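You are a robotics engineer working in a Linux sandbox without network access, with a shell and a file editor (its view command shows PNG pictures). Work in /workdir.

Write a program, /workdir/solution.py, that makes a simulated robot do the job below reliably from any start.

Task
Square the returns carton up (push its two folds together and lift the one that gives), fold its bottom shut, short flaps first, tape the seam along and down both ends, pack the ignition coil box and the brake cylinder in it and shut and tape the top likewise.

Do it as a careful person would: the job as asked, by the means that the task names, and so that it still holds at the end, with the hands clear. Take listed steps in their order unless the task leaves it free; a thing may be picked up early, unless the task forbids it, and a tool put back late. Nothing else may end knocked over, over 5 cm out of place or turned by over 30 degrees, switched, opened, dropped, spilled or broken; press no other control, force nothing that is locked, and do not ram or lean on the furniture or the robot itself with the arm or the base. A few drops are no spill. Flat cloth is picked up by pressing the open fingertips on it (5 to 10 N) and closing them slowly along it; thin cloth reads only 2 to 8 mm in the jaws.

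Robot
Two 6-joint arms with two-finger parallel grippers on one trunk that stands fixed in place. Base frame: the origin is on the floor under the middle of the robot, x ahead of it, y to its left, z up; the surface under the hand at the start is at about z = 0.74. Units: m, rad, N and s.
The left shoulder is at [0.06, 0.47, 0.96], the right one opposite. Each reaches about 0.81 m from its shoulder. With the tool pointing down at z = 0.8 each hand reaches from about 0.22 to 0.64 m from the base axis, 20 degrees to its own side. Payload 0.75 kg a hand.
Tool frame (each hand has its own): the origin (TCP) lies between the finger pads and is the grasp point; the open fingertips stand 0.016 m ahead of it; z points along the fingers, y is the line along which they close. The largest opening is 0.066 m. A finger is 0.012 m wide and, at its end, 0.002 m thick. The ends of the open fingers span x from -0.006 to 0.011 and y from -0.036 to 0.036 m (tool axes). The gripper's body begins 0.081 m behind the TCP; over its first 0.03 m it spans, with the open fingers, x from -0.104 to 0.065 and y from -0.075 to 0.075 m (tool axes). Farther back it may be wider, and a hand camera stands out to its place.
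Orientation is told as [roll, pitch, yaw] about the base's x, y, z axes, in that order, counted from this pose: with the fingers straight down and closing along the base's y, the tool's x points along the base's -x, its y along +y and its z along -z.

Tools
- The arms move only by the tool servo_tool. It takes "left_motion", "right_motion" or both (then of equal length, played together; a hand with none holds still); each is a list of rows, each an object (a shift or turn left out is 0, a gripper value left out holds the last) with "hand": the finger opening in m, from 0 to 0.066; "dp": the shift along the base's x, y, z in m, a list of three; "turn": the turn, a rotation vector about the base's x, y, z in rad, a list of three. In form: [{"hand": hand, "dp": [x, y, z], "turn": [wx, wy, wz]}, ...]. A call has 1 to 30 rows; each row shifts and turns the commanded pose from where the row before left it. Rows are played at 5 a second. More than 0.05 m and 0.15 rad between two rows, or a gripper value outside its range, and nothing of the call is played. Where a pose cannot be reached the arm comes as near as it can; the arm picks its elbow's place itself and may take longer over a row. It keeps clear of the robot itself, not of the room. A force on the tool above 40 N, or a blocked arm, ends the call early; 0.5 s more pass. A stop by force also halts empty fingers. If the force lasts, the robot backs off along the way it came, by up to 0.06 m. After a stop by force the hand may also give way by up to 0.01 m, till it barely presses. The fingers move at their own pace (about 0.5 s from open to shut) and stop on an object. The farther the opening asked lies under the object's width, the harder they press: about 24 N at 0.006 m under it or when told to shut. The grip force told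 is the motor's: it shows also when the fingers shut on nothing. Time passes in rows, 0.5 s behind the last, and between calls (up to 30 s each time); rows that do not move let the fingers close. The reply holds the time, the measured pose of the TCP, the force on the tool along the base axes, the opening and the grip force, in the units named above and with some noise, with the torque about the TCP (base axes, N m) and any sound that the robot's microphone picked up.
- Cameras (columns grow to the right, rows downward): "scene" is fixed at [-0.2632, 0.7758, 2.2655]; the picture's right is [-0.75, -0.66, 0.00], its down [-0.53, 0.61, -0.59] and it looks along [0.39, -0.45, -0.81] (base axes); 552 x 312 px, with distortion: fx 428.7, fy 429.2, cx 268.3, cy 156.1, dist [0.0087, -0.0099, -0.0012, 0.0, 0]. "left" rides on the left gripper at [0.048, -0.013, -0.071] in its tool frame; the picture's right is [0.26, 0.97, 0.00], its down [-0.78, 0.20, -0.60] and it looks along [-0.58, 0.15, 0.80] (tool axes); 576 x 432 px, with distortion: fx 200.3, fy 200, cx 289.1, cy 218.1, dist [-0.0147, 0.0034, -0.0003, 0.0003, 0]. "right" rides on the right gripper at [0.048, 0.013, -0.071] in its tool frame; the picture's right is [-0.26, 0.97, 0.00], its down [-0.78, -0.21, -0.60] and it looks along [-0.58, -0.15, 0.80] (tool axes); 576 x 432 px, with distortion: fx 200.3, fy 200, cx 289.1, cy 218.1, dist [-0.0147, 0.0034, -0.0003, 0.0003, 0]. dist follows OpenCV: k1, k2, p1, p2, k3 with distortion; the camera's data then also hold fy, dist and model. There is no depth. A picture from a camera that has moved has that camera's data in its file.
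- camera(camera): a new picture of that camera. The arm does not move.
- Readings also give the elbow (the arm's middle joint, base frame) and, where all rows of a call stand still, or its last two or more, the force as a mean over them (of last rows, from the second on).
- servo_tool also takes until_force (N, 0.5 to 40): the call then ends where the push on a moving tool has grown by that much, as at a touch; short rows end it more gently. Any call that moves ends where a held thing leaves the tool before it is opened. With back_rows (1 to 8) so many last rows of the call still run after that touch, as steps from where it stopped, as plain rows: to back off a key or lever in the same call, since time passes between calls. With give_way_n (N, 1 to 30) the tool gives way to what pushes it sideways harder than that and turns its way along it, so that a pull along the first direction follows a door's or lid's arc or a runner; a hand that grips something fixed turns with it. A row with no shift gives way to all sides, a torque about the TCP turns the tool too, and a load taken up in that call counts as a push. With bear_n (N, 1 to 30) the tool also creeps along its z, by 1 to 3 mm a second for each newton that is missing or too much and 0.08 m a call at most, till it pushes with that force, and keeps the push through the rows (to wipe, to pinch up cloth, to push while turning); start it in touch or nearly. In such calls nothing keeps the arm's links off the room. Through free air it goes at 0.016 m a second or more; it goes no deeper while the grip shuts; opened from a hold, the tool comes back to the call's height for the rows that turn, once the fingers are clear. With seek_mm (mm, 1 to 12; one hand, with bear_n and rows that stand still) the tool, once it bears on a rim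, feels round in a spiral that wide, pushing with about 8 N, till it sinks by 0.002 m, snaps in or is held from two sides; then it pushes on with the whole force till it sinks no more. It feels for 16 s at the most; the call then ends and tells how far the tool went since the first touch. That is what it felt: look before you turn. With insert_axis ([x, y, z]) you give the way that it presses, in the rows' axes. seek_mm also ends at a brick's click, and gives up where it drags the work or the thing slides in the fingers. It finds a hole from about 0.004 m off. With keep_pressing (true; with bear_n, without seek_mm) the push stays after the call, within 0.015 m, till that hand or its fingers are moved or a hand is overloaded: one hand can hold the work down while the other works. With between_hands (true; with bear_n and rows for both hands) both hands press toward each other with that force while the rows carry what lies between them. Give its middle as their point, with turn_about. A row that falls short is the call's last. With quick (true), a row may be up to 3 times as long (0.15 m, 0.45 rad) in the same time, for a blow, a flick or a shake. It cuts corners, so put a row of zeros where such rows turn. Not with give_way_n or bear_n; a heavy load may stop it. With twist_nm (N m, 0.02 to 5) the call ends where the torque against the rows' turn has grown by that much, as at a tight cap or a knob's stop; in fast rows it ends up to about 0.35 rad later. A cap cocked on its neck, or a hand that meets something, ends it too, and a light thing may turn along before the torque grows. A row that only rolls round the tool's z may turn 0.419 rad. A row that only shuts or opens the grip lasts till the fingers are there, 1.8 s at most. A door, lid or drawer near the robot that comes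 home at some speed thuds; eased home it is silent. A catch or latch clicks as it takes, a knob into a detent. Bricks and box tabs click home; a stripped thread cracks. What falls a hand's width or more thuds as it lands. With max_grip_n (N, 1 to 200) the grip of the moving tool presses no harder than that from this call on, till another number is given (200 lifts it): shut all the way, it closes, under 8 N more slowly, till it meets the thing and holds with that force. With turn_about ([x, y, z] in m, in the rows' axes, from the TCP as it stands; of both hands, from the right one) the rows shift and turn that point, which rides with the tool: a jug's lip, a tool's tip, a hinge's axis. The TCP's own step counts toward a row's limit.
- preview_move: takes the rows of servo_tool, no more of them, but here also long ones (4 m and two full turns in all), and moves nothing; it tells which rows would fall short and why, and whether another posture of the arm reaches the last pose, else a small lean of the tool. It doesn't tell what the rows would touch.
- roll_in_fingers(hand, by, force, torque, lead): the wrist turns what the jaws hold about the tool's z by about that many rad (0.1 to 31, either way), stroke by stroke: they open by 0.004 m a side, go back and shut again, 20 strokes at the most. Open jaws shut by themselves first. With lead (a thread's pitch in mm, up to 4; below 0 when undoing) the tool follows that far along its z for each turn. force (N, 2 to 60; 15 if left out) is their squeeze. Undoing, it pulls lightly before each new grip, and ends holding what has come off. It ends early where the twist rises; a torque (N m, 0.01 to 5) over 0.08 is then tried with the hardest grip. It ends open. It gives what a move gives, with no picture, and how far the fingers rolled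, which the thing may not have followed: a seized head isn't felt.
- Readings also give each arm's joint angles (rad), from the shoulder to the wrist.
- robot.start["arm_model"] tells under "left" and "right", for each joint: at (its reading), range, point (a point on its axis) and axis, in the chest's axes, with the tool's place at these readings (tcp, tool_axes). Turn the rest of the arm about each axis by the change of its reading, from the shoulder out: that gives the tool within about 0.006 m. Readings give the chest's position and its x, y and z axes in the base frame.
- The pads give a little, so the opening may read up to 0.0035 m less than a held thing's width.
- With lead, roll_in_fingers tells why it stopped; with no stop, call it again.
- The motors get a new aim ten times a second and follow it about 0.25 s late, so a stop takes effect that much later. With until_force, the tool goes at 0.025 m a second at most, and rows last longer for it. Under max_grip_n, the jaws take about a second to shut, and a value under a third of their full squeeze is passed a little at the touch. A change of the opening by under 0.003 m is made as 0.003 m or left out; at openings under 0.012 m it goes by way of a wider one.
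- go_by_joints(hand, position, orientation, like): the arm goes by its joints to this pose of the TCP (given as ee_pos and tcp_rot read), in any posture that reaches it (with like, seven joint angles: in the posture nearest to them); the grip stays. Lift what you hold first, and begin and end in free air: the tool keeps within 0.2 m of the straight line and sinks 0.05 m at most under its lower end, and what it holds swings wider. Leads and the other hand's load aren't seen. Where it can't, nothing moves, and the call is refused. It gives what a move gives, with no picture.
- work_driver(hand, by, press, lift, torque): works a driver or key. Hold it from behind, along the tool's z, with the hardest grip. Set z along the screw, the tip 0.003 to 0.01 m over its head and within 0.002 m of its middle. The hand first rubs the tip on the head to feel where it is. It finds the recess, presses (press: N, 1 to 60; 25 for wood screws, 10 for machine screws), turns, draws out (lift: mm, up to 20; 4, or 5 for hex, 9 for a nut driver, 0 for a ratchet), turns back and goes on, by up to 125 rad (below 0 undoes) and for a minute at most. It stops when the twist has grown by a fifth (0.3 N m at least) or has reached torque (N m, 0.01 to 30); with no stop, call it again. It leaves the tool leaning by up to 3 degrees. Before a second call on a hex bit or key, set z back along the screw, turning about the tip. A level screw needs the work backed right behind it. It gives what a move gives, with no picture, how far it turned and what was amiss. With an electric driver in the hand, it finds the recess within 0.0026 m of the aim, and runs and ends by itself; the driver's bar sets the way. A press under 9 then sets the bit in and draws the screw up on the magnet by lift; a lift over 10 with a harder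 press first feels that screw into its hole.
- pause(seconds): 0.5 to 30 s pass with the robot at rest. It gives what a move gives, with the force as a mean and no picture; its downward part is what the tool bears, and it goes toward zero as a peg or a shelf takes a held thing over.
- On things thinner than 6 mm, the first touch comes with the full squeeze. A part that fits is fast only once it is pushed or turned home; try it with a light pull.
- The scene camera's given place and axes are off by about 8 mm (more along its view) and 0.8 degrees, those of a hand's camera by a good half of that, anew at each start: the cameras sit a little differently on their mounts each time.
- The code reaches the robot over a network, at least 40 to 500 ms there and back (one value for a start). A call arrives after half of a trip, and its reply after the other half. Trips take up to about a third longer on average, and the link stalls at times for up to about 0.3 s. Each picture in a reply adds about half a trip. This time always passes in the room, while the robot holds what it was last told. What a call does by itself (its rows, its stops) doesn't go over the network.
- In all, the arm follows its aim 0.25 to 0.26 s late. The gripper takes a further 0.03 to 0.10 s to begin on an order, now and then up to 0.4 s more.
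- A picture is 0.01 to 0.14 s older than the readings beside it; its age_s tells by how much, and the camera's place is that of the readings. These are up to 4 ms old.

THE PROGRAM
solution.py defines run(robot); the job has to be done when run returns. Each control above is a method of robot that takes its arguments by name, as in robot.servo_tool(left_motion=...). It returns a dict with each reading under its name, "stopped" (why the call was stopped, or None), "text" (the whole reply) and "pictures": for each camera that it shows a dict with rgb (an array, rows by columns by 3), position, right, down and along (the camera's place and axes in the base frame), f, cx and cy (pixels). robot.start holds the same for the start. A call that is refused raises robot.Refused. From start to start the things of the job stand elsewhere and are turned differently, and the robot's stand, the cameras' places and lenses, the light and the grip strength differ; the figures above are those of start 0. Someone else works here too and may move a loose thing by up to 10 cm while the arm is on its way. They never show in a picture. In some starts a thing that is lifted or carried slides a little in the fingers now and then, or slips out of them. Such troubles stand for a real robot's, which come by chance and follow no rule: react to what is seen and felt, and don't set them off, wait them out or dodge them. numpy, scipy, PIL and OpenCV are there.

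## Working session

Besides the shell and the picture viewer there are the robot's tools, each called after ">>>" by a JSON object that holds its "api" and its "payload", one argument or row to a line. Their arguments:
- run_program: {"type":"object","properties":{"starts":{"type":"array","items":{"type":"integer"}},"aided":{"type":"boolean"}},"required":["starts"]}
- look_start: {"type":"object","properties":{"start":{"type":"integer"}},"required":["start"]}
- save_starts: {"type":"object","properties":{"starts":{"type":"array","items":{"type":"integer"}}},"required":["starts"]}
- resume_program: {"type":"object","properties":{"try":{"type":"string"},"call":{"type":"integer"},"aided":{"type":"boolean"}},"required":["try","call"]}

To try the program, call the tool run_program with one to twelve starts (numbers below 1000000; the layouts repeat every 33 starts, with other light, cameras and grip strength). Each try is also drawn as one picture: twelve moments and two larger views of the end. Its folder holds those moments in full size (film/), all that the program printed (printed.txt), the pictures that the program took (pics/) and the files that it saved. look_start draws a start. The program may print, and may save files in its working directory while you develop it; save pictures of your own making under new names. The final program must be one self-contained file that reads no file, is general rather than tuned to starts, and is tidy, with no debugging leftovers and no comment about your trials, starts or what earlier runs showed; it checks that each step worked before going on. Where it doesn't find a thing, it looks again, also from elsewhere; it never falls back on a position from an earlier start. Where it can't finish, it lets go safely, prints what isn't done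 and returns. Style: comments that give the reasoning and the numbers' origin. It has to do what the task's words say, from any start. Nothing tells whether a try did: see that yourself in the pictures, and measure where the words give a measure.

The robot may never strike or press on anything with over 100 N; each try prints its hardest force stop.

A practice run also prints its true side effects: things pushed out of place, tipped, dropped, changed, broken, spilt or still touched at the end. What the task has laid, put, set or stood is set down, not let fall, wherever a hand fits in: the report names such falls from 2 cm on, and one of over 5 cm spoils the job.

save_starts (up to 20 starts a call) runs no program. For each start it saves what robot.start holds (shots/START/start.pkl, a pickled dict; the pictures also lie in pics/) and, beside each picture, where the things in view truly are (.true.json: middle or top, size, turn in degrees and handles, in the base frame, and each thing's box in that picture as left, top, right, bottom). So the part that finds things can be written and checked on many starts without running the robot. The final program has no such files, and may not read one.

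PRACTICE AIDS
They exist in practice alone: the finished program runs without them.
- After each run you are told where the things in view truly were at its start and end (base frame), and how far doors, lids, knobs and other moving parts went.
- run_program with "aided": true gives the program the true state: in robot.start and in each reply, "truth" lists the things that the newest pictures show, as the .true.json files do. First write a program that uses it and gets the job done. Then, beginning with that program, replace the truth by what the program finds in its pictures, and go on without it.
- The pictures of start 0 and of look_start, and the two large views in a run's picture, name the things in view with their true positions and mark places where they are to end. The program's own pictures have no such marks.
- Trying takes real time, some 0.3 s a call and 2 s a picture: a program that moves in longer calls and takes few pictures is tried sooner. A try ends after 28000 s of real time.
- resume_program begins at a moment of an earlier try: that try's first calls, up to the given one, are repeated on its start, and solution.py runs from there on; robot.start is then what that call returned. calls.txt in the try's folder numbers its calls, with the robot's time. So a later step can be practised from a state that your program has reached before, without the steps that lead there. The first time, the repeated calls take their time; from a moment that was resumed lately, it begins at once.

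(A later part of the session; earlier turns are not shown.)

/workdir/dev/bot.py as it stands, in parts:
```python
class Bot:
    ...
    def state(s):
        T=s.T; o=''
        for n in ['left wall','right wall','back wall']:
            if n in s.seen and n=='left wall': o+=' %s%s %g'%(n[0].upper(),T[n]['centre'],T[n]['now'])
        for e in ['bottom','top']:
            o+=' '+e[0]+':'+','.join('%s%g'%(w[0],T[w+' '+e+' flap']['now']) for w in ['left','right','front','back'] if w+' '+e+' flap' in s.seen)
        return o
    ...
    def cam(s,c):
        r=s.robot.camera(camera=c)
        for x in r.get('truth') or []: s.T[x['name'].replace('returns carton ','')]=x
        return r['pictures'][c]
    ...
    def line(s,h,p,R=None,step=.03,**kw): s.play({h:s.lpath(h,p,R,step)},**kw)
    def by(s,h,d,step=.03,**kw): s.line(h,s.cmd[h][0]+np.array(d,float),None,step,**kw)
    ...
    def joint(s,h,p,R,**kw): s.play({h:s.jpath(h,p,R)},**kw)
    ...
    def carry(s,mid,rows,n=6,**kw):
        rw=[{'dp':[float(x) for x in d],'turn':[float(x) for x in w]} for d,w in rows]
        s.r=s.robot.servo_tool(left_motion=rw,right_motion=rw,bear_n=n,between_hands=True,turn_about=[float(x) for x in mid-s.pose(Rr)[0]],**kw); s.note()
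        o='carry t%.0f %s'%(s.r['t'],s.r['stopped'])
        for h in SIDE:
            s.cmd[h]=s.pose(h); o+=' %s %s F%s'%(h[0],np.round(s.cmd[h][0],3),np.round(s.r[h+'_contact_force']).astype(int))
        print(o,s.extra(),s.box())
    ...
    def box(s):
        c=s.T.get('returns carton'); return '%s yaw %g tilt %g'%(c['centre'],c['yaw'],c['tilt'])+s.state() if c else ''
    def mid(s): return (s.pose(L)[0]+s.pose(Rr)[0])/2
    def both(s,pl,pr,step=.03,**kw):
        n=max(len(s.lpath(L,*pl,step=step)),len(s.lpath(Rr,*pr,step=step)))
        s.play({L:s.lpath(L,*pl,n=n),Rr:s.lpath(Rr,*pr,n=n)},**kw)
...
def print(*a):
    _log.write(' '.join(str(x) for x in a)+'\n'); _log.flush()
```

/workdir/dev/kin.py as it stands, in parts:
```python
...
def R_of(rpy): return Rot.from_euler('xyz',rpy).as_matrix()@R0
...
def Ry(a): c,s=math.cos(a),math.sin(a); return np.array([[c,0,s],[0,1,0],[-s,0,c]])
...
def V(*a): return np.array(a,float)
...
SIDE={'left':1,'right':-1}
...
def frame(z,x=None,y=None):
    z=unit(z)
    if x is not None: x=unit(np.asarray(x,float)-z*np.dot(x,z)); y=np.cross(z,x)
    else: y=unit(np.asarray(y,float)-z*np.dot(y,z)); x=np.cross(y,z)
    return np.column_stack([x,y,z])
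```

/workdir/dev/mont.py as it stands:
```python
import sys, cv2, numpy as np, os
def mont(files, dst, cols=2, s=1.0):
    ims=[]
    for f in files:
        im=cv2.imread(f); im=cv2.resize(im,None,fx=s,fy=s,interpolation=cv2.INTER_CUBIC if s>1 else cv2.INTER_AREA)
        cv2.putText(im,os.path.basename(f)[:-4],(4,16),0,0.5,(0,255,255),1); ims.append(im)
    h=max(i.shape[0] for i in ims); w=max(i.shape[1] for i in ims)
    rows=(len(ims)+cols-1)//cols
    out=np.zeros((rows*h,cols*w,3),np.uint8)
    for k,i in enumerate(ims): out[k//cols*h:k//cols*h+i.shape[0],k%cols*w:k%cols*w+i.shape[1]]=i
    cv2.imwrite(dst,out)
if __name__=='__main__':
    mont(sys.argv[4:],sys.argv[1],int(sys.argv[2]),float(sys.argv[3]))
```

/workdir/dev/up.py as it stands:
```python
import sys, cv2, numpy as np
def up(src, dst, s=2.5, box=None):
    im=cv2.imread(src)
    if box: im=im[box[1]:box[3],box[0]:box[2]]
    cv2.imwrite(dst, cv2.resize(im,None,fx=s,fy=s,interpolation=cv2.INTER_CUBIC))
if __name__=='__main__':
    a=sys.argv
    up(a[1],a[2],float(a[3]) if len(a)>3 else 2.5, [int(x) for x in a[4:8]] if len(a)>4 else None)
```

View /workdir/view/a.png

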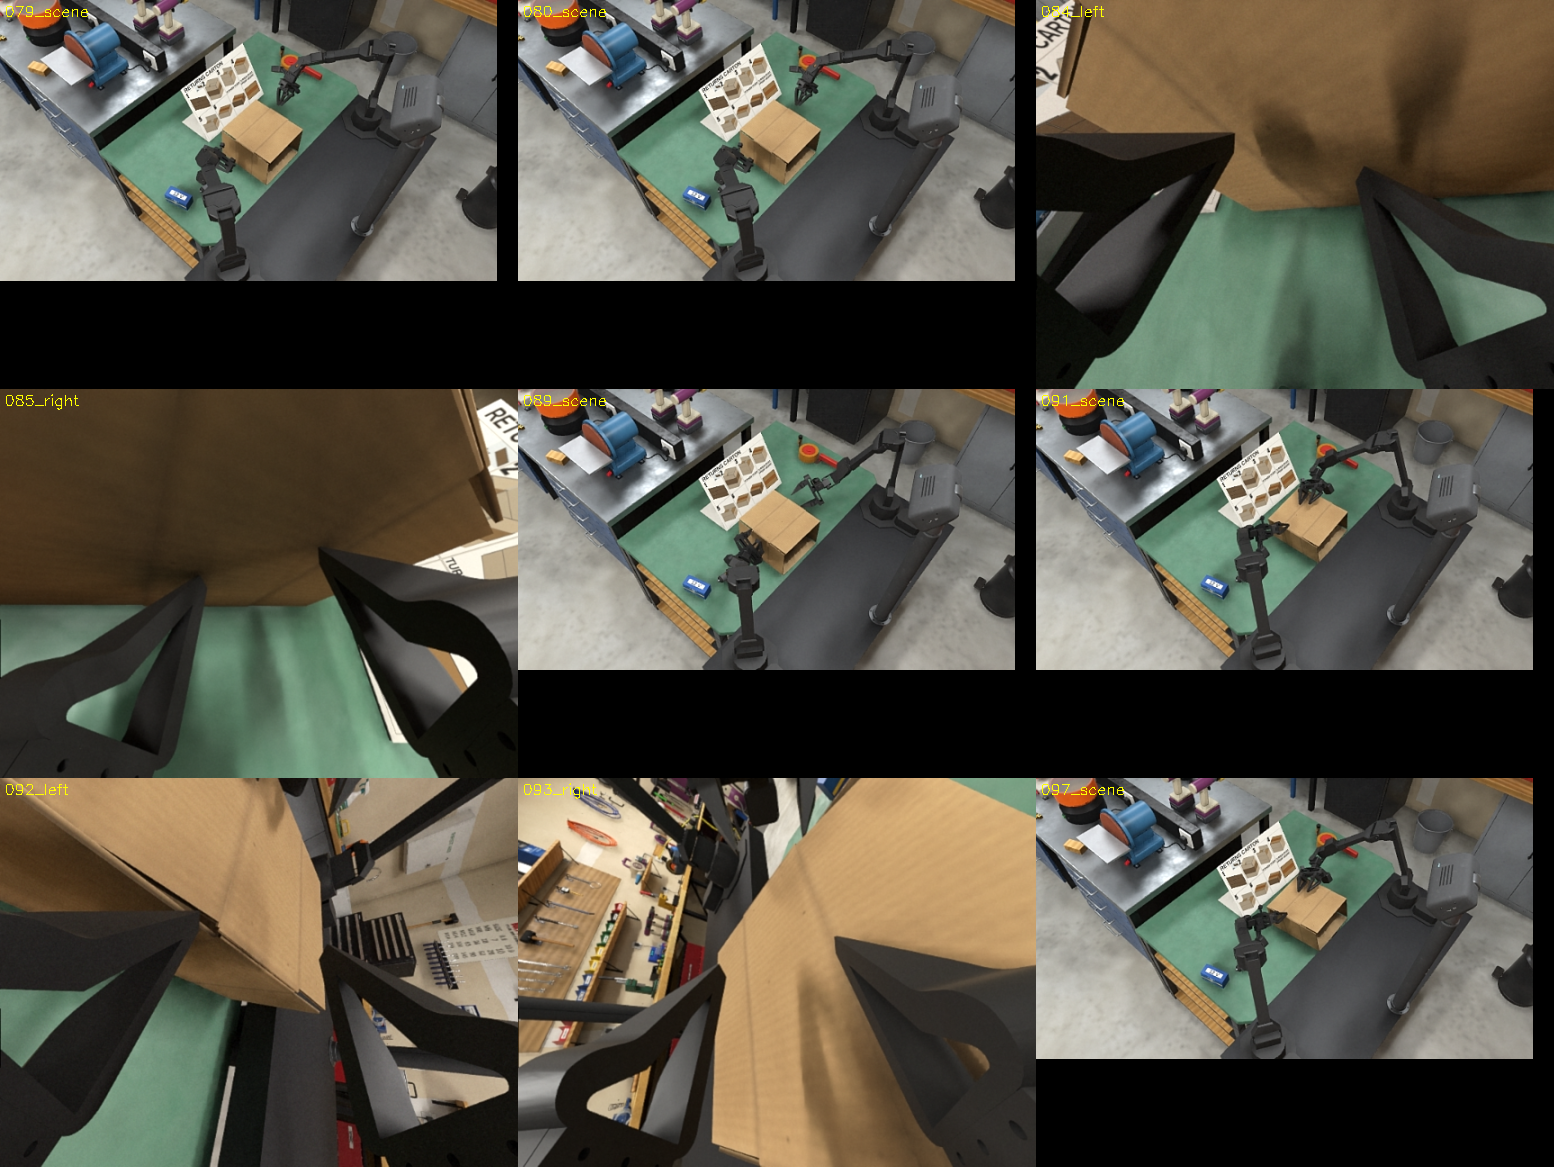

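```bash
cd /workdir && tail -17 runs/021_start0/calls.txt | tr '\n' ';'; cat > dev/t14.py <<'E'
TIP=.016
def run(robot):
    b=Bot(robot); b.cam('scene'); O=V(0,0,0)
    for n in (6,10,14):
        b.carry(b.mid(),[(O,O)]*6,n=n)
        b.carry(b.mid(),[(V(0,0,.004),O)]*6,n=n); b.cam('scene'); print(b.box(),b.r['left_width'],b.r['right_width'])
        if b.T['returns carton']['centre'][2]>.75: break
        b.carry(b.mid(),[(V(0,0,-.004),O)]*5,n=n)
    b.cam(L); b.cam(Rr)
E
cat dev/kin.py dev/bot.py dev/t14.py > solution.py
```

```text
63 108.0 s camera;64 110.6 s servo_tool;65 112.2 s servo_tool;66 113.6 s servo_tool;67 113.7 s camera;68 113.8 s camera;69 116.0 s servo_tool;70 118.2 s servo_tool;71 118.2 s camera;72 122.9 s servo_tool;73 122.9 s camera;74 123.1 s camera;75 123.2 s camera;76 124.4 s servo_tool;77 125.6 s servo_tool;78 126.8 s servo_tool;79 126.8 s camera;
```

>>> {"api": "resume_program", "payload": {
  "try": "021_start0",
  "call": 68,
  "aided": true
}}

```text
start 0: the program crashed; ended at 118 s after 4 calls; force stops 0; side effects: returns right is still touched; returns left is still touched; picture: runs/022_start0/film.png
truly, at the start (base frame, m): returns carton middle [0.352, -0.065, 0.742], turned -90.0 degrees; ignition coil box middle [0.461, 0.373, 0.767], turned -166.0 degrees; returns carton inside top [0.307, -0.065, 0.828], turned -90.0 degrees; brake cylinder middle [0.409, 0.245, 0.763], turned 80.0 degrees; returns carton left wall middle [0.352, -0.03, 0.749], turned to 2.0 degrees (shut 90.0, open 0.0); returns carton left bottom flap middle [0.262, -0.03, 0.749], turned to 0.0 degrees (shut 90.0, open 0.0); returns carton front bottom flap middle [0.258, -0.065, 0.742], turned to 0.0 degrees (shut 90.0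, open 0.0); returns carton left top flap middle [0.442, -0.03, 0.749], turned to 0.0 degrees (shut 90.0, open 0.0); returns carton front top flap middle [0.446, -0.065, 0.742], turned to 0.0 degrees (shut 90.0, open 0.0); returns carton back wall middle [0.352, -0.235, 0.752], turned to 178.0 degrees (shut 90.0, open 0.0); returns carton back bottom flap middle [0.258, -0.235, 0.752], turned to 0.0 degrees (shut 90.0, open 0.0); returns carton back top flap middle [0.446, -0.235, 0.752], turned to 0.0 degrees (shut 90.0, open 0.0); carton leaflet middle [0.682, -0.15, 0.873], turned -90.0 degrees
truly, at the end (base frame, m): ignition coil box middle [0.461, 0.373, 0.767], turned -166.0 degrees; brake cylinder middle [0.409, 0.245, 0.763], turned 80.0 degrees; returns carton left wall middle [0.359, 0.066, 0.829], turned to 88.3 degrees (shut 90.0, open 0.0); returns carton right wall middle [0.357, -0.177, 0.829], turned to 88.3 degrees (shut 90.0, open 0.0); returns carton left top flap middle [0.449, 0.065, 0.829], turned to 0.0 degrees (shut 90.0, open 0.0); returns carton right top flap middle [0.447, -0.178, 0.828], turned to -0.0 degrees (shut 90.0, open 0.0); returns carton left bottom flap middle [0.27, 0.067, 0.829], turned to 0.0 degrees (shut 90.0, open 0.0); returns carton right bottom flap middle [0.267, -0.176, 0.828], turned to -0.0 degrees (shut 90.0, open 0.0); returns carton back wall middle [0.358, -0.058, 0.915], turned to 91.7 degrees (shut 90.0, open 0.0); returns carton back top flap middle [0.452, -0.059, 0.915], turned to 0.0 degrees (shut 90.0, open 0.0); returns carton back bottom flap middle [0.264, -0.057, 0.915], turned to 0.0 degrees (shut 90.0, open 0.0); returns carton front bottom flap middle [0.264, -0.052, 0.742], turned to 0.0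 degrees (shut 90.0, open 0.0); carton leaflet middle [0.682, -0.15, 0.873], turned -90.0 degrees
truly, parts that move: returns carton left wall turns from 90 (shut) to 0 (open) degrees: 2 at the start, 2 to 88.3 on the way, 88.3 at the end; returns carton left bottom flap turns from 90 (shut) to 0 (open) degrees: 0 at the start, 0 to 0 on the way, 0 at the end; returns carton front bottom flap turns from 90 (shut) to 0 (open) degrees: 0 at the start, 0 to 0 on the way, 0 at the end; returns carton left top flap turns from 90 (shut) to 0 (open) degrees: 0 at the start, 0 to 0 on the way, 0 at the end; returns carton front top flap turns from 90 (shut) to 0 (open) degrees: 0 at the start, 0 to 0 on the way, 0 at the end; returns carton back wall turns from 90 (shut) to 0 (open) degrees: 178 at the start, 91.7 to 178 on the way, 91.7 at the end; returns carton back bottom flap turns from 90 (shut) to 0 (open) degrees: 0 at the start, 0 to 0 on the way, 0 at the end; returns carton back top flap turns from 90 (shut) to 0 (open) degrees: 0 at the start, 0 to 0 on the way, 0 at the end
Traceback (most recent call last):
  File "solution.py", line 141, in run
    if b.T['returns carton']['centre'][2]>.75: break
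       ~~~^^^^^^^^^^^^^^^^^^
KeyError: 'returns carton'
```

```bash
cd /workdir && cut -c1-230 runs/022_start0/log.txt
```

```text
carry t116 None l [0.358 0.079 0.829] F[-4  9  4] r [ 0.358 -0.195  0.833] F[-4 -9  3] [] 
carry t118 None l [0.362 0.08  0.839] F[ 0  7 -7] r [ 0.362 -0.194  0.848] F[ 0 -8 -8] [] 
 0.066 0.066
```

```bash
cd /workdir && python3 - <<'E'
s=open('/workdir/dev/bot.py').read()
s=s.replace("""        c=s.T.get('returns carton'); return '%s yaw %g tilt %g'%(c['centre'],c['yaw'],c['tilt'])+s.state() if c else ''""","""        c=s.T.get('returns carton'); return ('%s yaw %g tilt %g'%(c['centre'],c['yaw'],c['tilt']) if 'returns carton' in s.seen else '')+s.state()""")
s=s.replace("if n in s.seen and n=='left wall': o+=' %s%s %g'%(n[0].upper(),T[n]['centre'],T[n]['now'])","if n in s.seen and not o: o+=' %s%s %g'%(n[0].upper(),T[n]['centre'],T[n]['now'])")
open('/workdir/dev/bot.py','w').write(s)
E
sed -i "s/b.T\['returns carton'\]\['centre'\]\[2\]>.75/b.T['left wall']['centre'][2]>.835/" dev/t14.py; cat dev/kin.py dev/bot.py dev/t14.py > solution.py
```

```text
(no output)
```

>>> {"api": "resume_program", "payload": {
  "try": "021_start0",
  "call": 68,
  "aided": true
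}}

```text
start 0: the program ran to its end; ended at 123 s after 10 calls; force stops 0; side effects: returns right is still touched; returns left is still touched; picture: runs/023_start0/film.png
truly, at the start (base frame, m): returns carton middle [0.352, -0.065, 0.742], turned -90.0 degrees; ignition coil box middle [0.461, 0.373, 0.767], turned -166.0 degrees; returns carton inside top [0.307, -0.065, 0.828], turned -90.0 degrees; brake cylinder middle [0.409, 0.245, 0.763], turned 80.0 degrees; returns carton left wall middle [0.352, -0.03, 0.749], turned to 2.0 degrees (shut 90.0, open 0.0); returns carton left bottom flap middle [0.262, -0.03, 0.749], turned to 0.0 degrees (shut 90.0, open 0.0); returns carton front bottom flap middle [0.258, -0.065, 0.742], turned to 0.0 degrees (shut 90.0, open 0.0); returns carton left top flap middle [0.442, -0.03, 0.749], turned to 0.0 degrees (shut 90.0, open 0.0); returns carton front top flap middle [0.446, -0.065, 0.742], turned to 0.0 degrees (shut 90.0, open 0.0); returns carton back wall middle [0.352, -0.235, 0.752], turned to 178.0 degrees (shut 90.0, open 0.0); returns carton back bottom flap middle [0.258, -0.235, 0.752], turned to 0.0 degrees (shut 90.0, open 0.0); returns carton back top flap middle [0.446, -0.235, 0.752], turned to 0.0 degrees (shut 90.0, open 0.0); carton leaflet middle [0.682, -0.15, 0.873], turned -90.0 degrees
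truly, at the end (base frame, m): returns carton middle [0.378, -0.069, 0.782], turned -103.0 degrees; ignition coil box middle [0.461, 0.373, 0.767], turned -166.0 degrees; returns carton inside top [0.329, -0.087, 0.864], turned -103.0 degrees; brake cylinder middle [0.409, 0.245, 0.763], turned 80.0 degrees; returns carton right wall middle [0.357, -0.166, 0.827], turned to 119.9 degrees (shut 90.0, open 0.0); returns carton left wall middle [0.407, 0.058, 0.907], turned to 119.9 degrees (shut 90.0, open 0.0); returns carton left bottom flap middle [0.319, 0.078, 0.907], turned to 0.0 degrees (shut 90.0, open 0.0); returns carton right top flap middle [0.444, -0.186, 0.827], turned to -0.0 degrees (shut 90.0, open 0.0); returns carton right bottom flap middle [0.269, -0.147, 0.827], turned to -0.0 degrees (shut 90.0, open 0.0); returns carton left top flap middle [0.494, 0.038, 0.907], turned to 0.0 degrees (shut 90.0, open 0.0); returns carton back wall middle [0.385, -0.04, 0.952], turned to 60.1 degrees (shut 90.0, open 0.0); returns carton front bottom flap middle [0.287, -0.048, 0.782], turned to 0.0 degrees (shut 90.0, open 0.0); returns carton back bottom flap middle [0.293, -0.019, 0.952], turned to 0.0 degrees (shut 90.0, open 0.0); returns carton back top flap middle [0.476, -0.06, 0.952], turned to 0.0 degrees (shut 90.0, open 0.0); carton leaflet middle [0.682, -0.15, 0.873], turned -90.0 degrees
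truly, parts that move: returns carton left wall turns from 90 (shut) to 0 (open) degrees: 2 at the start, 2 to 119.9 on the way, 119.9 at the end; returns carton left bottom flap turns from 90 (shut) to 0 (open) degrees: 0 at the start, 0 to 0 on the way, 0 at the end; returns carton front bottom flap turns from 90 (shut) to 0 (open) degrees: 0 at the start, 0 to 0 on the way, 0 at the end; returns carton left top flap turns from 90 (shut) to 0 (open) degrees: 0 at the start, 0 to 0 on the way, 0 at the end; returns carton front top flap turns from 90 (shut) to 0 (open) degrees: 0 at the start, 0 to 0 on the way, 0 at the end; returns carton back wall turns from 90 (shut) to 0 (open) degrees: 178 at the start, 60.1 to 178 on the way, 60.1 at the end; returns carton back bottom flap turns from 90 (shut) to 0 (open) degrees: 0 at the start, 0 to 0 on the way, 0 at the end; returns carton back top flap turns from 90 (shut) to 0 (open) degrees: 0 at the start, 0 to 0 on the way, 0 at the end
```

```bash
cd /workdir && cut -c1-230 runs/023_start0/log.txt
```

```text
carry t116 None l [0.358 0.078 0.829] F[-4 10  3] r [ 0.358 -0.195  0.833] F[ -4 -10   3] []  L[0.359, 0.065, 0.829] 87.7 b:l0,r-0,f0,b0 t:l0,r-0,b0
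carry t118 None l [0.362 0.079 0.839] F[ 0  8 -6] r [ 0.362 -0.194  0.848] F[ 2 -7 -8] []  L[0.359, 0.066, 0.829] 88.3 b:l0,r-0,f0,b0 t:l0,r-0,b0
 L[0.359, 0.066, 0.829] 88.3 b:l0,r-0,f0,b0 t:l0,r-0,b0 0.066 0.066
carry t119 None l [0.362 0.079 0.83 ] F[-4 12  5] r [ 0.361 -0.194  0.835] F[ -4 -10   4] []  L[0.359, 0.066, 0.829] 89 b:l0,r-0,f0,b0 t:l0,r-0,b0
carry t121 None l [0.365 0.079 0.829] F[-5 15  4] r [ 0.362 -0.194  0.835] F[ -4 -13   4] []  L[0.359, 0.065, 0.829] 88.8 b:l0,r-0,f0,b0 t:l0,r-0,b0
carry t123 None l [0.367 0.079 0.839] F[ 1  7 -8] r [ 0.363 -0.19   0.852] F[ 0 -8 -5] []  L[0.372, 0.069, 0.851] 102.2 b:l0,r-0,f0,b0 t:l0,r-0,b0
 L[0.382, 0.067, 0.881] 112.1 b:l0,r-0,f0,b0 t:l0,r-0,b0 0.066 0.066
```

```bash
cd /workdir && cat > dev/t15.py <<'E'
TIP=.016
def run(robot):
    b=Bot(robot); b.verbose=False
    def st():
        c=b.T['back wall']; print('    carton',c['centre'],b.r['right_width'])
    def trial(p,R,w,dirs,depth=.008):
        b.joint(Rr,p+V(0,0,.05),R,hand={Rr:w}); b.by(Rr,(0,0,-.03))
        for d in dirs: b.by(Rr,d,step=.005)
        b.by(Rr,(0,0,-.07),step=.004,until_force=7); b.by(Rr,(0,0,-depth)); st()
        for d in dirs: b.by(Rr,d,step=.005); st()
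        b.by(Rr,(0,0,.04))
    D=[(0,-.03,0),(0,.03,0),(.03,0,0),(-.03,0,0)]
    print('table'); trial(V(.36,-.48,.76),R_of([0,0,0]),.066,D)
    print('carton'); trial(V(.36,-.2,.77),R_of([0,0,0]),.066,D)
    print('carton tilted'); trial(V(.36,-.2,.77),Ry(np.radians(-30))@R_of([0,0,0]),.066,D)
    print('carton tilted other'); trial(V(.36,-.2,.77),Ry(np.radians(25))@R_of([0,0,0]),.066,D)
    print('carton shut'); trial(V(.36,-.2,.77),R_of([0,0,0]),0,D)
E
cat dev/kin.py dev/bot.py dev/t15.py > solution.py
```

```text
(no output)
```

>>> {"api": "run_program", "payload": {
  "starts": [0],
  "aided": true
}}

```text
start 0: the program ran to its end; ended at 115 s after 65 calls; force stops 1, the hardest at 47 N; side effects: none; picture: runs/024_start0/film.png
truly, at the start (base frame, m): returns carton middle [0.352, -0.065, 0.742], turned -90.0 degrees; ignition coil box middle [0.461, 0.373, 0.767], turned -166.0 degrees; returns carton inside top [0.307, -0.065, 0.828], turned -90.0 degrees; brake cylinder middle [0.409, 0.245, 0.763], turned 80.0 degrees; returns carton left wall middle [0.352, -0.03, 0.749], turned to 2.0 degrees (shut 90.0, open 0.0); returns carton left bottom flap middle [0.262, -0.03, 0.749], turned to 0.0 degrees (shut 90.0, open 0.0); returns carton front bottom flap middle [0.258, -0.065, 0.742], turned to 0.0 degrees (shut 90.0, open 0.0); returns carton left top flap middle [0.442, -0.03, 0.749], turned to 0.0 degrees (shut 90.0, open 0.0); returns carton front top flap middle [0.446, -0.065, 0.742], turned to 0.0 degrees (shut 90.0, open 0.0); returns carton back wall middle [0.352, -0.235, 0.752], turned to 178.0 degrees (shut 90.0, open 0.0); returns carton back bottom flap middle [0.258, -0.235, 0.752], turned to 0.0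 degrees (shut 90.0, open 0.0); returns carton back top flap middle [0.446, -0.235, 0.752], turned to 0.0 degrees (shut 90.0, open 0.0); carton leaflet middle [0.682, -0.15, 0.873], turned -90.0 degrees
truly, at the end (base frame, m): returns carton middle [0.402, -0.062, 0.742], turned -99.0 degrees; ignition coil box middle [0.461, 0.373, 0.767], turned -166.0 degrees; returns carton inside top [0.358, -0.055, 0.828], turned -99.0 degrees; brake cylinder middle [0.409, 0.245, 0.763], turned 80.0 degrees; returns carton back wall middle [0.375, -0.23, 0.752], turned to 178.0 degrees (shut 90.0, open 0.0); returns carton back bottom flap middle [0.282, -0.215, 0.752], turned to 0.0 degrees (shut 90.0, open 0.0); returns carton back top flap middle [0.467, -0.245, 0.752], turned to 0.0 degrees (shut 90.0, open 0.0); returns carton front bottom flap middle [0.309, -0.047, 0.742], turned to -0.0 degrees (shut 90.0, open 0.0); returns carton left wall middle [0.407, -0.028, 0.749], turned to 2.0 degrees (shut 90.0, open 0.0); returns carton front top flap middle [0.494, -0.077, 0.742], turned to 0.0 degrees (shut 90.0, open 0.0); returns carton left bottom flap middle [0.319, -0.013, 0.749], turned to 0.1 degrees (shut 90.0, open 0.0); returns carton left top flap middle [0.496, -0.042, 0.749], turned to 0.1 degrees (shut 90.0, open 0.0); carton leaflet middle [0.682, -0.15, 0.873], turned -90.0 degrees
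truly, parts that move: returns carton left wall turns from 90 (shut) to 0 (open) degrees: 2 at the start, 2 to 2 on the way, 2 at the end; returns carton left bottom flap turns from 90 (shut) to 0 (open) degrees: 0 at the start, 0 to 0.1 on the way, 0.1 at the end; returns carton front bottom flap turns from 90 (shut) to 0 (open) degrees: 0 at the start, 0 to 0 on the way, -0 at the end; returns carton left top flap turns from 90 (shut) to 0 (open) degrees: 0 at the start, 0 to 0.1 on the way, 0.1 at the end; returns carton front top flap turns from 90 (shut) to 0 (open) degrees: 0 at the start, 0 to 0 on the way, 0 at the end; returns carton back wall turns from 90 (shut) to 0 (open) degrees: 178 at the start, 178 to 178 on the way, 178 at the end; returns carton back bottom flap turns from 90 (shut) to 0 (open) degrees: 0 at the start, 0 to 0 on the way, 0 at the end; returns carton back top flap turns from 90 (shut) to 0 (open) degrees: 0 at the start, 0 to 0 on the way, 0 at the end
```

```bash
cd /workdir && cut -c1-100 runs/024_start0/log.txt | grep -v STOP | tr '\n' '|' | sed 's/|    carton/ carton/g' | tr '|' '\n'
```

```text
table
t3 r [ 0.359 -0.479  0.813] e[-1  1  3] F[ 7  0 -3] w0.066
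t4 r [ 0.361 -0.479  0.79 ] e[ 1  1 10] F[2 1 3] w0.066
t6 r [ 0.357 -0.509  0.788] e[-3  1  8] F[-4  1  2] w0.066
t8 r [ 0.36  -0.48   0.788] e[0 0 8] F[ 3 -1  1] w0.066
t10 r [ 0.385 -0.48   0.786] e[-5  1  6] F[-6  0  1] w0.066
t12 r [ 0.358 -0.479  0.783] e[-2  1  3] F[ 7  0 -4] w0.066
t15 r [ 0.36  -0.479  0.758] e[0 0 0] F[1 0 1] w0.066
t16 r [ 0.36  -0.48   0.758] e[ 1 -1  8] F[-6  1 29] w0.066 carton [0.352, -0.235, 0.752] 0.0656
t18 r [ 0.359 -0.481  0.758] e[ 0 28  8] F[-13  20  32] w0.061 carton [0.352, -0.235, 0.752] 0.0615
t20 r [ 0.36  -0.48   0.758] e[ 1 -1  8] F[-7  2 32] w0.066 carton [0.352, -0.235, 0.752] 0.0656
t21 r [ 0.362 -0.48   0.758] e[0 0 0] F[4 0 5] w0.066 carton [0.352, -0.235, 0.752] 0.066
t23 r [ 0.337 -0.479  0.758] e[5 1 0] F[ 8  0 -1] w0.066 carton [0.352, -0.235, 0.752] 0.066
t24 r [ 0.33  -0.479  0.795] e[-2  2 -4] F[ 3  0 -5] w0.066
carton
t26 r [ 0.358 -0.205  0.818] e[-2 -5 -2] F[-6 -5  0] w0.066
t27 r [ 0.361 -0.202  0.792] e[ 1 -2  2] F[ 1 -1  3] w0.066
t29 r [ 0.358 -0.233  0.782] e[-2 -3 -8] F[ 6  5 -4] w0.066
t31 r [ 0.359 -0.205  0.788] e[-1 -5 -2] F[-4 -5  2] w0.066
t33 r [ 0.388 -0.204  0.788] e[-2 -4 -2] F[-6 -5  2] w0.066
t35 r [ 0.36  -0.204  0.782] e[ 0 -4 -8] F[ 6  6 -3] w0.066
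t37 r [ 0.362 -0.201  0.768] e[0 0 0] F[-2  0  2] w0.066
t38 r [ 0.363 -0.201  0.768] e[1 0 8] F[-6 -4 17] w0.066 carton [0.352, -0.235, 0.75] 0.066
t40 r [ 0.362 -0.214  0.769] e[ 0 18  9] F[ 3 11 10] w0.065 carton [0.353, -0.247, 0.75] 0.0646
t42 r [ 0.367 -0.209  0.768] e[ 4 -8  8] F[ -8 -12  18] w0.066 carton [0.356, -0.242, 0.75] 0.066
t44 r [ 0.385 -0.196  0.768] e[-7  5  8] F[-12  -6  17] w0.066 carton [0.375, -0.23, 0.75] 0.066
t46 r [ 0.375 -0.2    0.769] e[12  1  9] F[10  6  8] w0.066 carton [0.365, -0.233, 0.75] 0.0656
t47 r [ 0.362 -0.204  0.793] e[-1 -3 -7] F[ 1  2 -4] w0.066
carton tilted
t48 r [ 0.362 -0.201  0.816] e[ 2 -1 -4] F[ 4  7 -5] w0.066
t49 r [ 0.364 -0.198  0.795] e[4 2 5] F[0 0 2] w0.066
t51 r [ 0.36  -0.229  0.788] e[ 0  1 -2] F[ 3  5 -4] w0.066
t53 r [ 0.361 -0.202  0.792] e[ 1 -2  2] F[-3 -4  2] w0.066
t55 r [ 0.389 -0.203  0.793] e[-1 -3  3] F[-4 -4  3] w0.066
t57 r [ 0.362 -0.2    0.786] e[ 2  0 -4] F[ 4  4 -4] w0.066
t59 r [ 0.364 -0.198  0.772] e[0 0 0] F[2 2 0] w0.066
t60 r [ 0.364 -0.198  0.772] e[0 0 8] F[-3 -3 13] w0.066 carton [0.359, -0.235, 0.75] 0.066
t62 r [ 0.361 -0.214  0.772] e[-3 15  8] F[ 1 10  7] w0.065 carton [0.358, -0.248, 0.75] 0.0649
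t64 r [ 0.368 -0.206  0.772] e[ 4 -7  7] F[ -8 -12  19] w0.066 carton [0.363, -0.239, 0.75] 0.066
t66 r [ 0.386 -0.194  0.772] e[-8  5  8] F[-9 -6 15] w0.066 carton [0.383, -0.228, 0.75] 0.066
t68 r [ 0.372 -0.199  0.772] e[8 0 8] F[8 4 6] w0.066 carton [0.37, -0.231, 0.75] 0.066
t69 r [ 0.362 -0.199  0.798] e[-2 -1 -6] F[ 3  4 -5] w0.066
carton tilted other
t72 r [ 0.356 -0.203  0.82 ] e[-4 -3  0] F[-7 -4  1] w0.066
t73 r [ 0.358 -0.199  0.794] e[-2  1  4] F[2 2 2] w0.066
t75 r [ 0.355 -0.231  0.784] e[-5 -1 -6] F[ 7  5 -5] w0.066
t77 r [ 0.355 -0.204  0.791] e[-5 -4  1] F[-6 -4  2] w0.066
t79 r [ 0.384 -0.201  0.79 ] e[-6 -1  0] F[-8 -5  2] w0.066
t81 r [ 0.356 -0.203  0.782] e[-4 -3 -8] F[ 8  5 -4] w0.066
t83 r [ 0.359 -0.202  0.767] e[0 0 0] F[6 4 2] w0.066
t84 r [ 0.359 -0.202  0.767] e[0 0 8] F[-1 -1 10] w0.066 carton [0.364, -0.233, 0.75] 0.066
t86 r [ 0.355 -0.216  0.768] e[-4 15  9] F[ 6 10  9] w0.065 carton [0.361, -0.244, 0.75] 0.0649
t88 r [ 0.36  -0.208  0.767] e[ 1 -7  8] F[ -8 -10  14] w0.066 carton [0.365, -0.238, 0.75] 0.066
t90 r [ 0.379 -0.195  0.767] e[-10   6   8] F[-12  -6  12] w0.066 carton [0.383, -0.225, 0.75] 0.066
t92 r [ 0.366 -0.202  0.768] e[8 0 8] F[12  4  8] w0.066 carton [0.371, -0.23, 0.75] 0.0656
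t93 r [ 0.354 -0.202  0.793] e[-4  0 -6] F[ 4  3 -5] w0.066
carton shut
t94 r [ 0.358 -0.2    0.817] e[-2  0 -3] F[ 6  6 -3] w0.000
t95 r [ 0.361 -0.199  0.797] e[1 1 7] F[1 2 3] w0.000
t97 r [ 0.357 -0.229  0.787] e[-3  1 -3] F[ 7  6 -4] w0.000
t99 r [ 0.357 -0.202  0.793] e[-3 -2  3] F[-5 -5  1] w0.000
t101 r [ 0.386 -0.2    0.793] e[-4  0  3] F[-6 -5  1] w0.000
t103 r [ 0.358 -0.201  0.786] e[-3 -1 -4] F[ 7  6 -4] w0.000
t106 r [ 0.36  -0.198  0.768] e[0 0 0] F[-1  0  1] w0.000
t106 r [ 0.361 -0.197  0.768] e[1 1 8] F[-3 -2 14] w0.000 carton [0.367, -0.23, 0.75] 0.0
t108 r [ 0.36  -0.213  0.768] e[ 1 15  8] F[ 4 10  9] w0.000 carton [0.367, -0.245, 0.75] 0.0
t110 r [ 0.366 -0.205  0.768] e[ 6 -7  8] F[ -7 -11  15] w0.000 carton [0.371, -0.238, 0.75] 0.0
t112 r [ 0.384 -0.192  0.768] e[-6  6  8] F[-12  -6  18] w0.000 carton [0.39, -0.225, 0.75] 0.0
t114 r [ 0.374 -0.197  0.768] e[14  1  8] F[10  6  9] w0.000 carton [0.38, -0.229, 0.75] 0.0
t115 r [ 0.359 -0.199  0.792] e[-1 -1 -8] F[ 2  2 -4] w0.000
```

```bash
cd /workdir && ls runs/023_start0/pics | grep png | tr '\n' ' '; python3 dev/up.py runs/023_start0/pics/$(ls runs/023_start0/pics | grep scene.png | tail -2 | head -1) view/m0.png 4 200 60 380 220; python3 dev/up.py runs/023_start0/pics/$(ls runs/023_start0/pics | grep scene.png | tail -1) view/m1.png 4 200 60 380 220; python3 dev/mont.py view/a.png 2 1 view/m0.png view/m1.png runs/023_start0/pics/$(ls runs/023_start0/pics | grep left.png | tail -1) runs/023_start0/pics/$(ls runs/023_start0/pics | grep right.png | tail -1)
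```

```text
089_right.png 090_scene.png 093_scene.png 097_scene.png 098_left.png 099_right.png 
```

View /workdir/view/a.png

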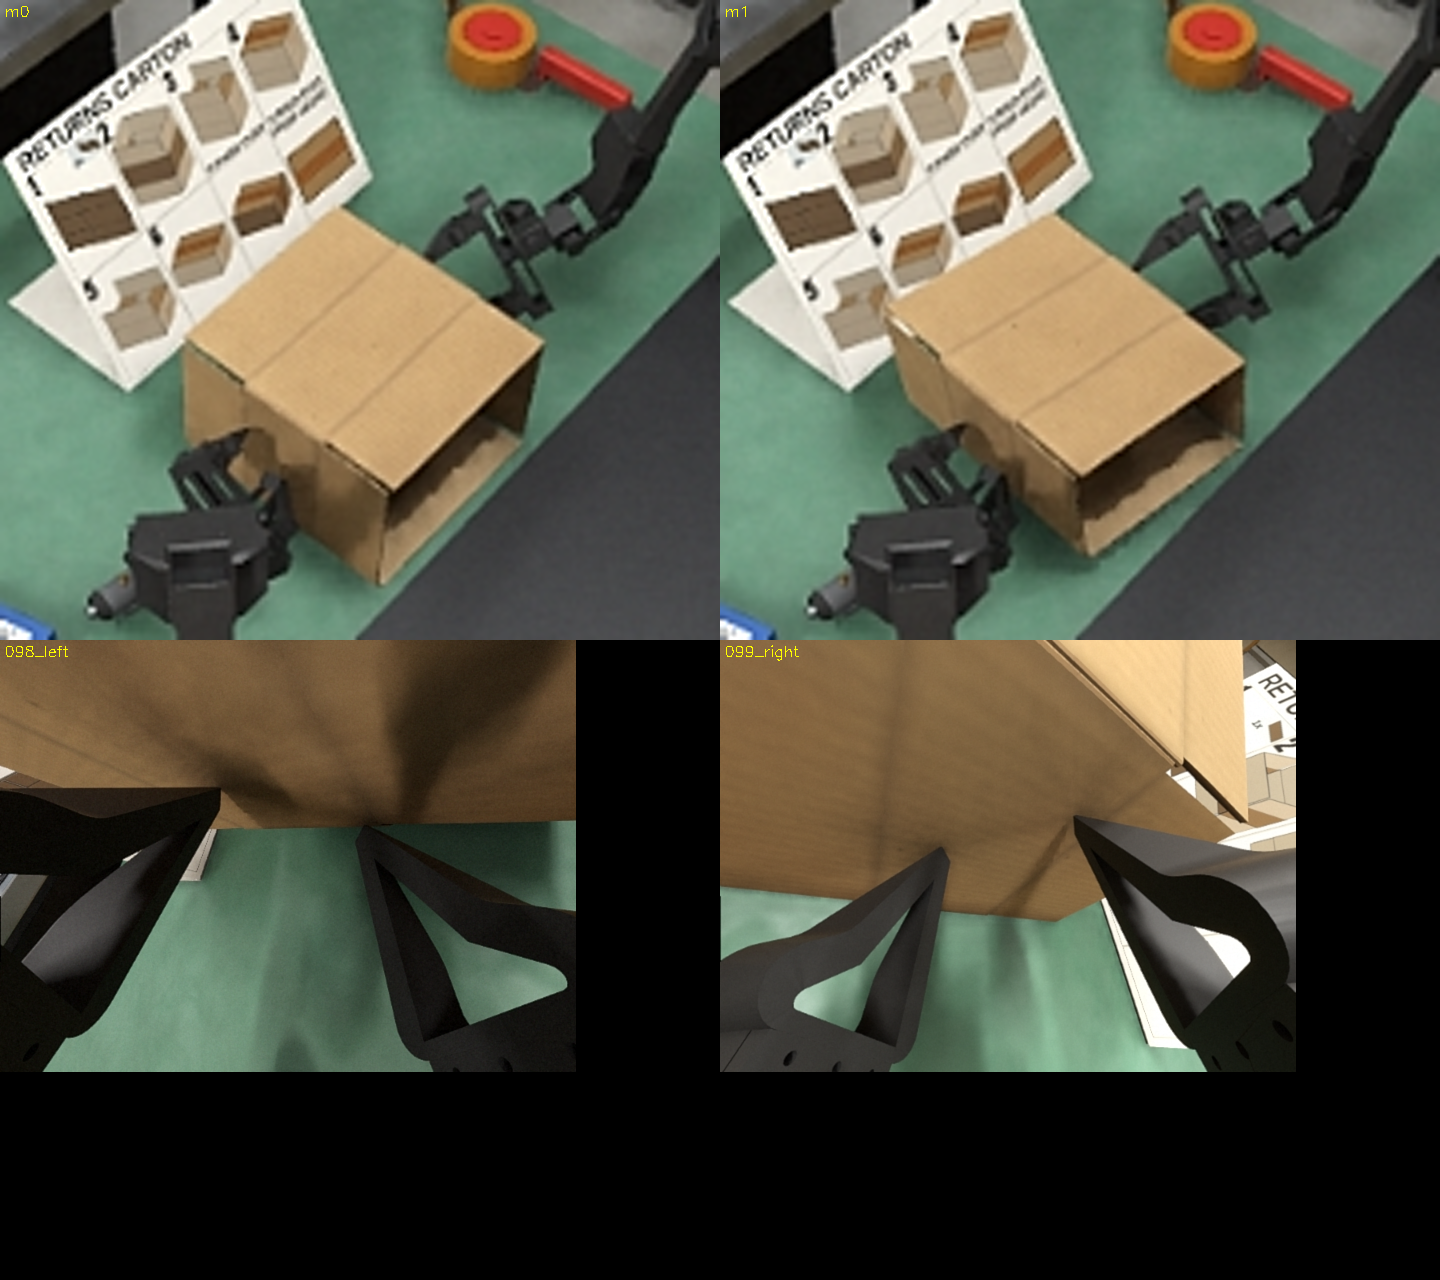

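```bash
cd /workdir && cat > dev/t14.py <<'E'
TIP=.016
def side(h,e,t):
    sg=SIDE[h]; e=np.radians(e)
    return Ry(np.radians(t))@frame(V(0,-sg*np.cos(e),-np.sin(e)),x=V(0,0,1))
def run(robot):
    b=Bot(robot); b.cam('scene'); c=V(.359,-.058,.825)
    def at(h,gap,t=0,dz=0): R=side(h,20,t); return c+V(0,SIDE[h]*(.124+gap),dz)-R[:,2]*TIP,R
    def st(): print('    ',[(n,b.T[n]['centre'],b.T[n]['now']) for n in ('left wall','right wall')],b.r['left_torque'],b.r['right_torque'])
    b.both(at(L,.02,-45),at(Rr,.02,-45),hand={L:0,Rr:0}); b.both(at(L,.02),at(Rr,.02)); 
    b.both(at(L,.005,dz=.01),at(Rr,.005,dz=.01)); b.both(at(L,.005,dz=.015),at(Rr,.005,dz=.015)); st()
    z=.015
    for g in (.002,-.001,-.004,-.007,-.01):
        b.both(at(L,g,dz=z),at(Rr,g,dz=z)); z+=.008
        b.both(at(L,g,dz=z),at(Rr,g,dz=z),step=.003); st()
    b.cam(L); b.cam(Rr); b.cam('scene'); st()
E
cat dev/kin.py dev/bot.py dev/t14.py > solution.py
```

```text
(no output)
```

>>> {"api": "resume_program", "payload": {
  "try": "021_start0",
  "call": 68,
  "aided": true
}}

```text
start 0: the program ran to its end; ended at 129 s after 18 calls; force stops 0; side effects: returns right is still touched; returns left is still touched; picture: runs/025_start0/film.png
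truly, at the start (base frame, m): returns carton middle [0.352, -0.065, 0.742], turned -90.0 degrees; ignition coil box middle [0.461, 0.373, 0.767], turned -166.0 degrees; returns carton inside top [0.307, -0.065, 0.828], turned -90.0 degrees; brake cylinder middle [0.409, 0.245, 0.763], turned 80.0 degrees; returns carton left wall middle [0.352, -0.03, 0.749], turned to 2.0 degrees (shut 90.0, open 0.0); returns carton left bottom flap middle [0.262, -0.03, 0.749], turned to 0.0 degrees (shut 90.0, open 0.0); returns carton front bottom flap middle [0.258, -0.065, 0.742], turned to 0.0 degrees (shut 90.0, open 0.0); returns carton left top flap middle [0.442, -0.03, 0.749], turned to 0.0 degrees (shut 90.0, open 0.0); returns carton front top flap middle [0.446, -0.065, 0.742], turned to 0.0 degrees (shut 90.0, open 0.0); returns carton back wall middle [0.352, -0.235, 0.752], turned to 178.0 degrees (shut 90.0, open 0.0); returns carton back bottom flap middle [0.258, -0.235, 0.752], turned to 0.0 degrees (shut 90.0, open 0.0); returns carton back top flap middle [0.446, -0.235, 0.752], turned to 0.0 degrees (shut 90.0, open 0.0); carton leaflet middle [0.682, -0.15, 0.873], turned -90.0 degrees
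truly, at the end (base frame, m): ignition coil box middle [0.461, 0.373, 0.767], turned -166.0 degrees; returns carton left wall middle [0.358, 0.065, 0.829], turned to 89.6 degrees (shut 90.0, open 0.0); returns carton right wall middle [0.36, -0.179, 0.829], turned to 89.6 degrees (shut 90.0, open 0.0); returns carton left top flap middle [0.448, 0.066, 0.829], turned to 0.0 degrees (shut 90.0, open 0.0); returns carton right top flap middle [0.45, -0.178, 0.828], turned to -0.0 degrees (shut 90.0, open 0.0); returns carton right bottom flap middle [0.27, -0.179, 0.828], turned to -0.0 degrees (shut 90.0, open 0.0); returns carton left bottom flap middle [0.269, 0.065, 0.829], turned to 0.0 degrees (shut 90.0, open 0.0); returns carton back wall middle [0.359, -0.057, 0.915], turned to 90.4 degrees (shut 90.0, open 0.0); returns carton back top flap middle [0.453, -0.057, 0.915], turned to 0.0 degrees (shut 90.0, open 0.0); returns carton back bottom flap middle [0.265, -0.058, 0.915], turned to 0.0 degrees (shut 90.0, open 0.0); returns carton front bottom flap middle [0.265, -0.057, 0.742], turned to 0.0 degrees (shut 90.0, open 0.0); carton leaflet middle [0.682, -0.15, 0.873], turned -90.0 degrees
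truly, parts that move: returns carton left wall turns from 90 (shut) to 0 (open) degrees: 2 at the start, 2 to 89.6 on the way, 89.6 at the end; returns carton left bottom flap turns from 90 (shut) to 0 (open) degrees: 0 at the start, 0 to 0 on the way, 0 at the end; returns carton front bottom flap turns from 90 (shut) to 0 (open) degrees: 0 at the start, 0 to 0 on the way, 0 at the end; returns carton left top flap turns from 90 (shut) to 0 (open) degrees: 0 at the start, 0 to 0 on the way, 0 at the end; returns carton front top flap turns from 90 (shut) to 0 (open) degrees: 0 at the start, 0 to 0 on the way, 0 at the end; returns carton back wall turns from 90 (shut) to 0 (open) degrees: 178 at the start, 90.4 to 178 on the way, 90.4 at the end; returns carton back bottom flap turns from 90 (shut) to 0 (open) degrees: 0 at the start, 0 to 0 on the way, 0 at the end; returns carton back top flap turns from 90 (shut) to 0 (open) degrees: 0 at the start, 0 to 0 on the way, 0 at the end
```

```bash
cd /workdir && cut -c1-180 runs/025_start0/log.txt | sed 's/ L\[.*//'
```

```text
t115 l [0.356 0.098 0.829] e[ 0 -3  0] F[-6  4  8] w0.000 r [ 0.355 -0.215  0.829] e[0 2 0] F[-4  0  4] w0.000
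t117 l [0.38  0.103 0.849] e[21  2 19] F[ 2  5 24] w0.000 r [ 0.357 -0.215  0.826] e[-2  2 -4] F[-3  0  0] w0.000
t118 l [0.376 0.092 0.85 ] e[17  5  9] F[ 1  5 15] w0.000 r [ 0.355 -0.201  0.833] e[-4  1 -7] F[-1  0 -5] w0.000
t119 l [0.372 0.088 0.85 ] e[13  2  5] F[3 2 8] w0.000 r [ 0.357 -0.201  0.839] e[-2  1 -6] F[ 1  0 -5] w0.000
     [('left wall', [0.358, 0.062, 0.829], 88.2), ('right wall', [0.36, -0.182, 0.829], 88.2)] [1.55, -0.37, -0.39] [0.2, 0.05, 0.01]
t119 l [0.372 0.088 0.85 ] e[13  4  4] F[3 5 9] w0.000 r [ 0.356 -0.199  0.839] e[-3  0 -7] F[-1 -2 -4] w0.000
t120 l [0.361 0.08  0.849] e[ 2 -3 -4] F[ 4 -2 -3] w0.000 r [ 0.358 -0.198  0.846] e[-1  1 -7] F[ 1  0 -6] w0.000
     [('left wall', [0.358, 0.063, 0.829], 88.3), ('right wall', [0.36, -0.181, 0.829], 88.3)] [-0.24, 0.08, -0.06] [0.18, 0.04, 0.01]
t121 l [0.36  0.079 0.848] e[ 1 -1 -5] F[ 1  1 -1] w0.000 r [ 0.358 -0.197  0.846] e[-2 -1 -8] F[-1 -2 -5] w0.000
t123 l [0.36  0.079 0.851] e[  1  -1 -11] F[ 3 -2 -6] w0.000 r [ 0.36  -0.197  0.855] e[ 1 -1 -7] F[ 2 -1 -5] w0.000
     [('left wall', [0.358, 0.064, 0.829], 89.2), ('right wall', [0.36, -0.179, 0.829], 89.1)] [-0.24, 0.03, -0.04] [0.26, 0.02, 0.03]
t123 l [0.361 0.079 0.85 ] e[  2   2 -11] F[ 2  2 -4] w0.000 r [ 0.36  -0.197  0.854] e[ 2 -4 -7] F[ 2 -3 -5] w0.000
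t125 l [0.362 0.079 0.857] e[  3   2 -12] F[ 4  1 -7] w0.000 r [ 0.362 -0.196  0.862] e[ 4 -3 -7] F[ 3 -4 -6] w0.000
     [('left wall', [0.358, 0.065, 0.829], 89.3), ('right wall', [0.36, -0.179, 0.829], 89.3)] [-0.22, 0.04, -0.05] [0.21, 0.05, -0.04]
t125 l [0.363 0.08  0.856] e[  4   5 -13] F[ 0  5 -4] w0.000 r [ 0.362 -0.196  0.862] e[ 4 -6 -7] F[ 2 -4 -5] w0.000
t126 l [0.364 0.08  0.862] e[  5   5 -15] F[ 1  6 -6] w0.000 r [ 0.365 -0.196  0.869] e[ 6 -6 -8] F[ 2 -4 -5] w0.000
     [('left wall', [0.358, 0.065, 0.829], 89.5), ('right wall', [0.36, -0.179, 0.829], 89.5)] [-0.26, 0.06, -0.06] [0.22, 0.04, -0.01]
t127 l [0.365 0.079 0.862] e[  6   8 -15] F[-1  7 -5] w0.000 r [ 0.365 -0.196  0.869] e[ 6 -9 -9] F[ 0 -7 -4] w0.000
t128 l [0.367 0.08  0.869] e[  8   8 -17] F[-1  8 -6] w0.000 r [ 0.366 -0.196  0.877] e[ 7 -9 -8] F[ 1 -8 -6] w0.000
     [('left wall', [0.358, 0.065, 0.829], 89.6), ('right wall', [0.36, -0.179, 0.829], 89.6)] [-0.23, 0.06, -0.05] [0.23, 0.04, -0.01]
     [('left wall', [0.358, 0.065, 0.829], 89.6), ('right wall', [0.36, -0.179, 0.829], 89.6)] [-0.23, 0.06, -0.05] [0.23, 0.04, -0.01]
```

```bash
cd /workdir && cat > dev/t15.py <<'E'
TIP=.016
def run(robot):
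    b=Bot(robot); b.verbose=False
    def trial(h,p,R,w,dirs,depth=.005):
        def st(): print('    carton',b.T['left wall']['centre'],b.T['back wall']['centre'])
        b.joint(h,p+V(0,0,.05),R,hand={h:w},quiet=True); b.by(h,(0,0,-.03),quiet=True)
        b.by(h,(0,0,-.07),step=.004,until_force=7,quiet=True); b.by(h,(0,0,-depth)); st()
        for d in dirs: b.by(h,d,step=.005); st()
        b.by(h,(0,0,.07),quiet=True)
    D=[(0,-.03,0),(0,.04,0)]
    b.line(Rr,V(.35,-.35,1.0))
    print('left wall'); trial(L,V(.352,-.03,.77),R_of([0,0,0]),0,D)
    print('left flap'); trial(L,V(.27,-.03,.77),R_of([0,0,0]),0,D)
    print('left wall, tool 50deg'); trial(L,V(.352,-.03,.77),frame(V(0,-1,-1.2),x=V(0,0,1)),0,D)
    b.line(L,V(.35,.2,1.0))
    print('back flap'); trial(Rr,V(.44,-.2,.77),R_of([0,0,0]),0,D)
    print('left wall by right'); trial(Rr,V(.352,-.05,.77),R_of([0,0,0]),0,D)
E
cat dev/kin.py dev/bot.py dev/t15.py > solution.py
```

```text
(no output)
```

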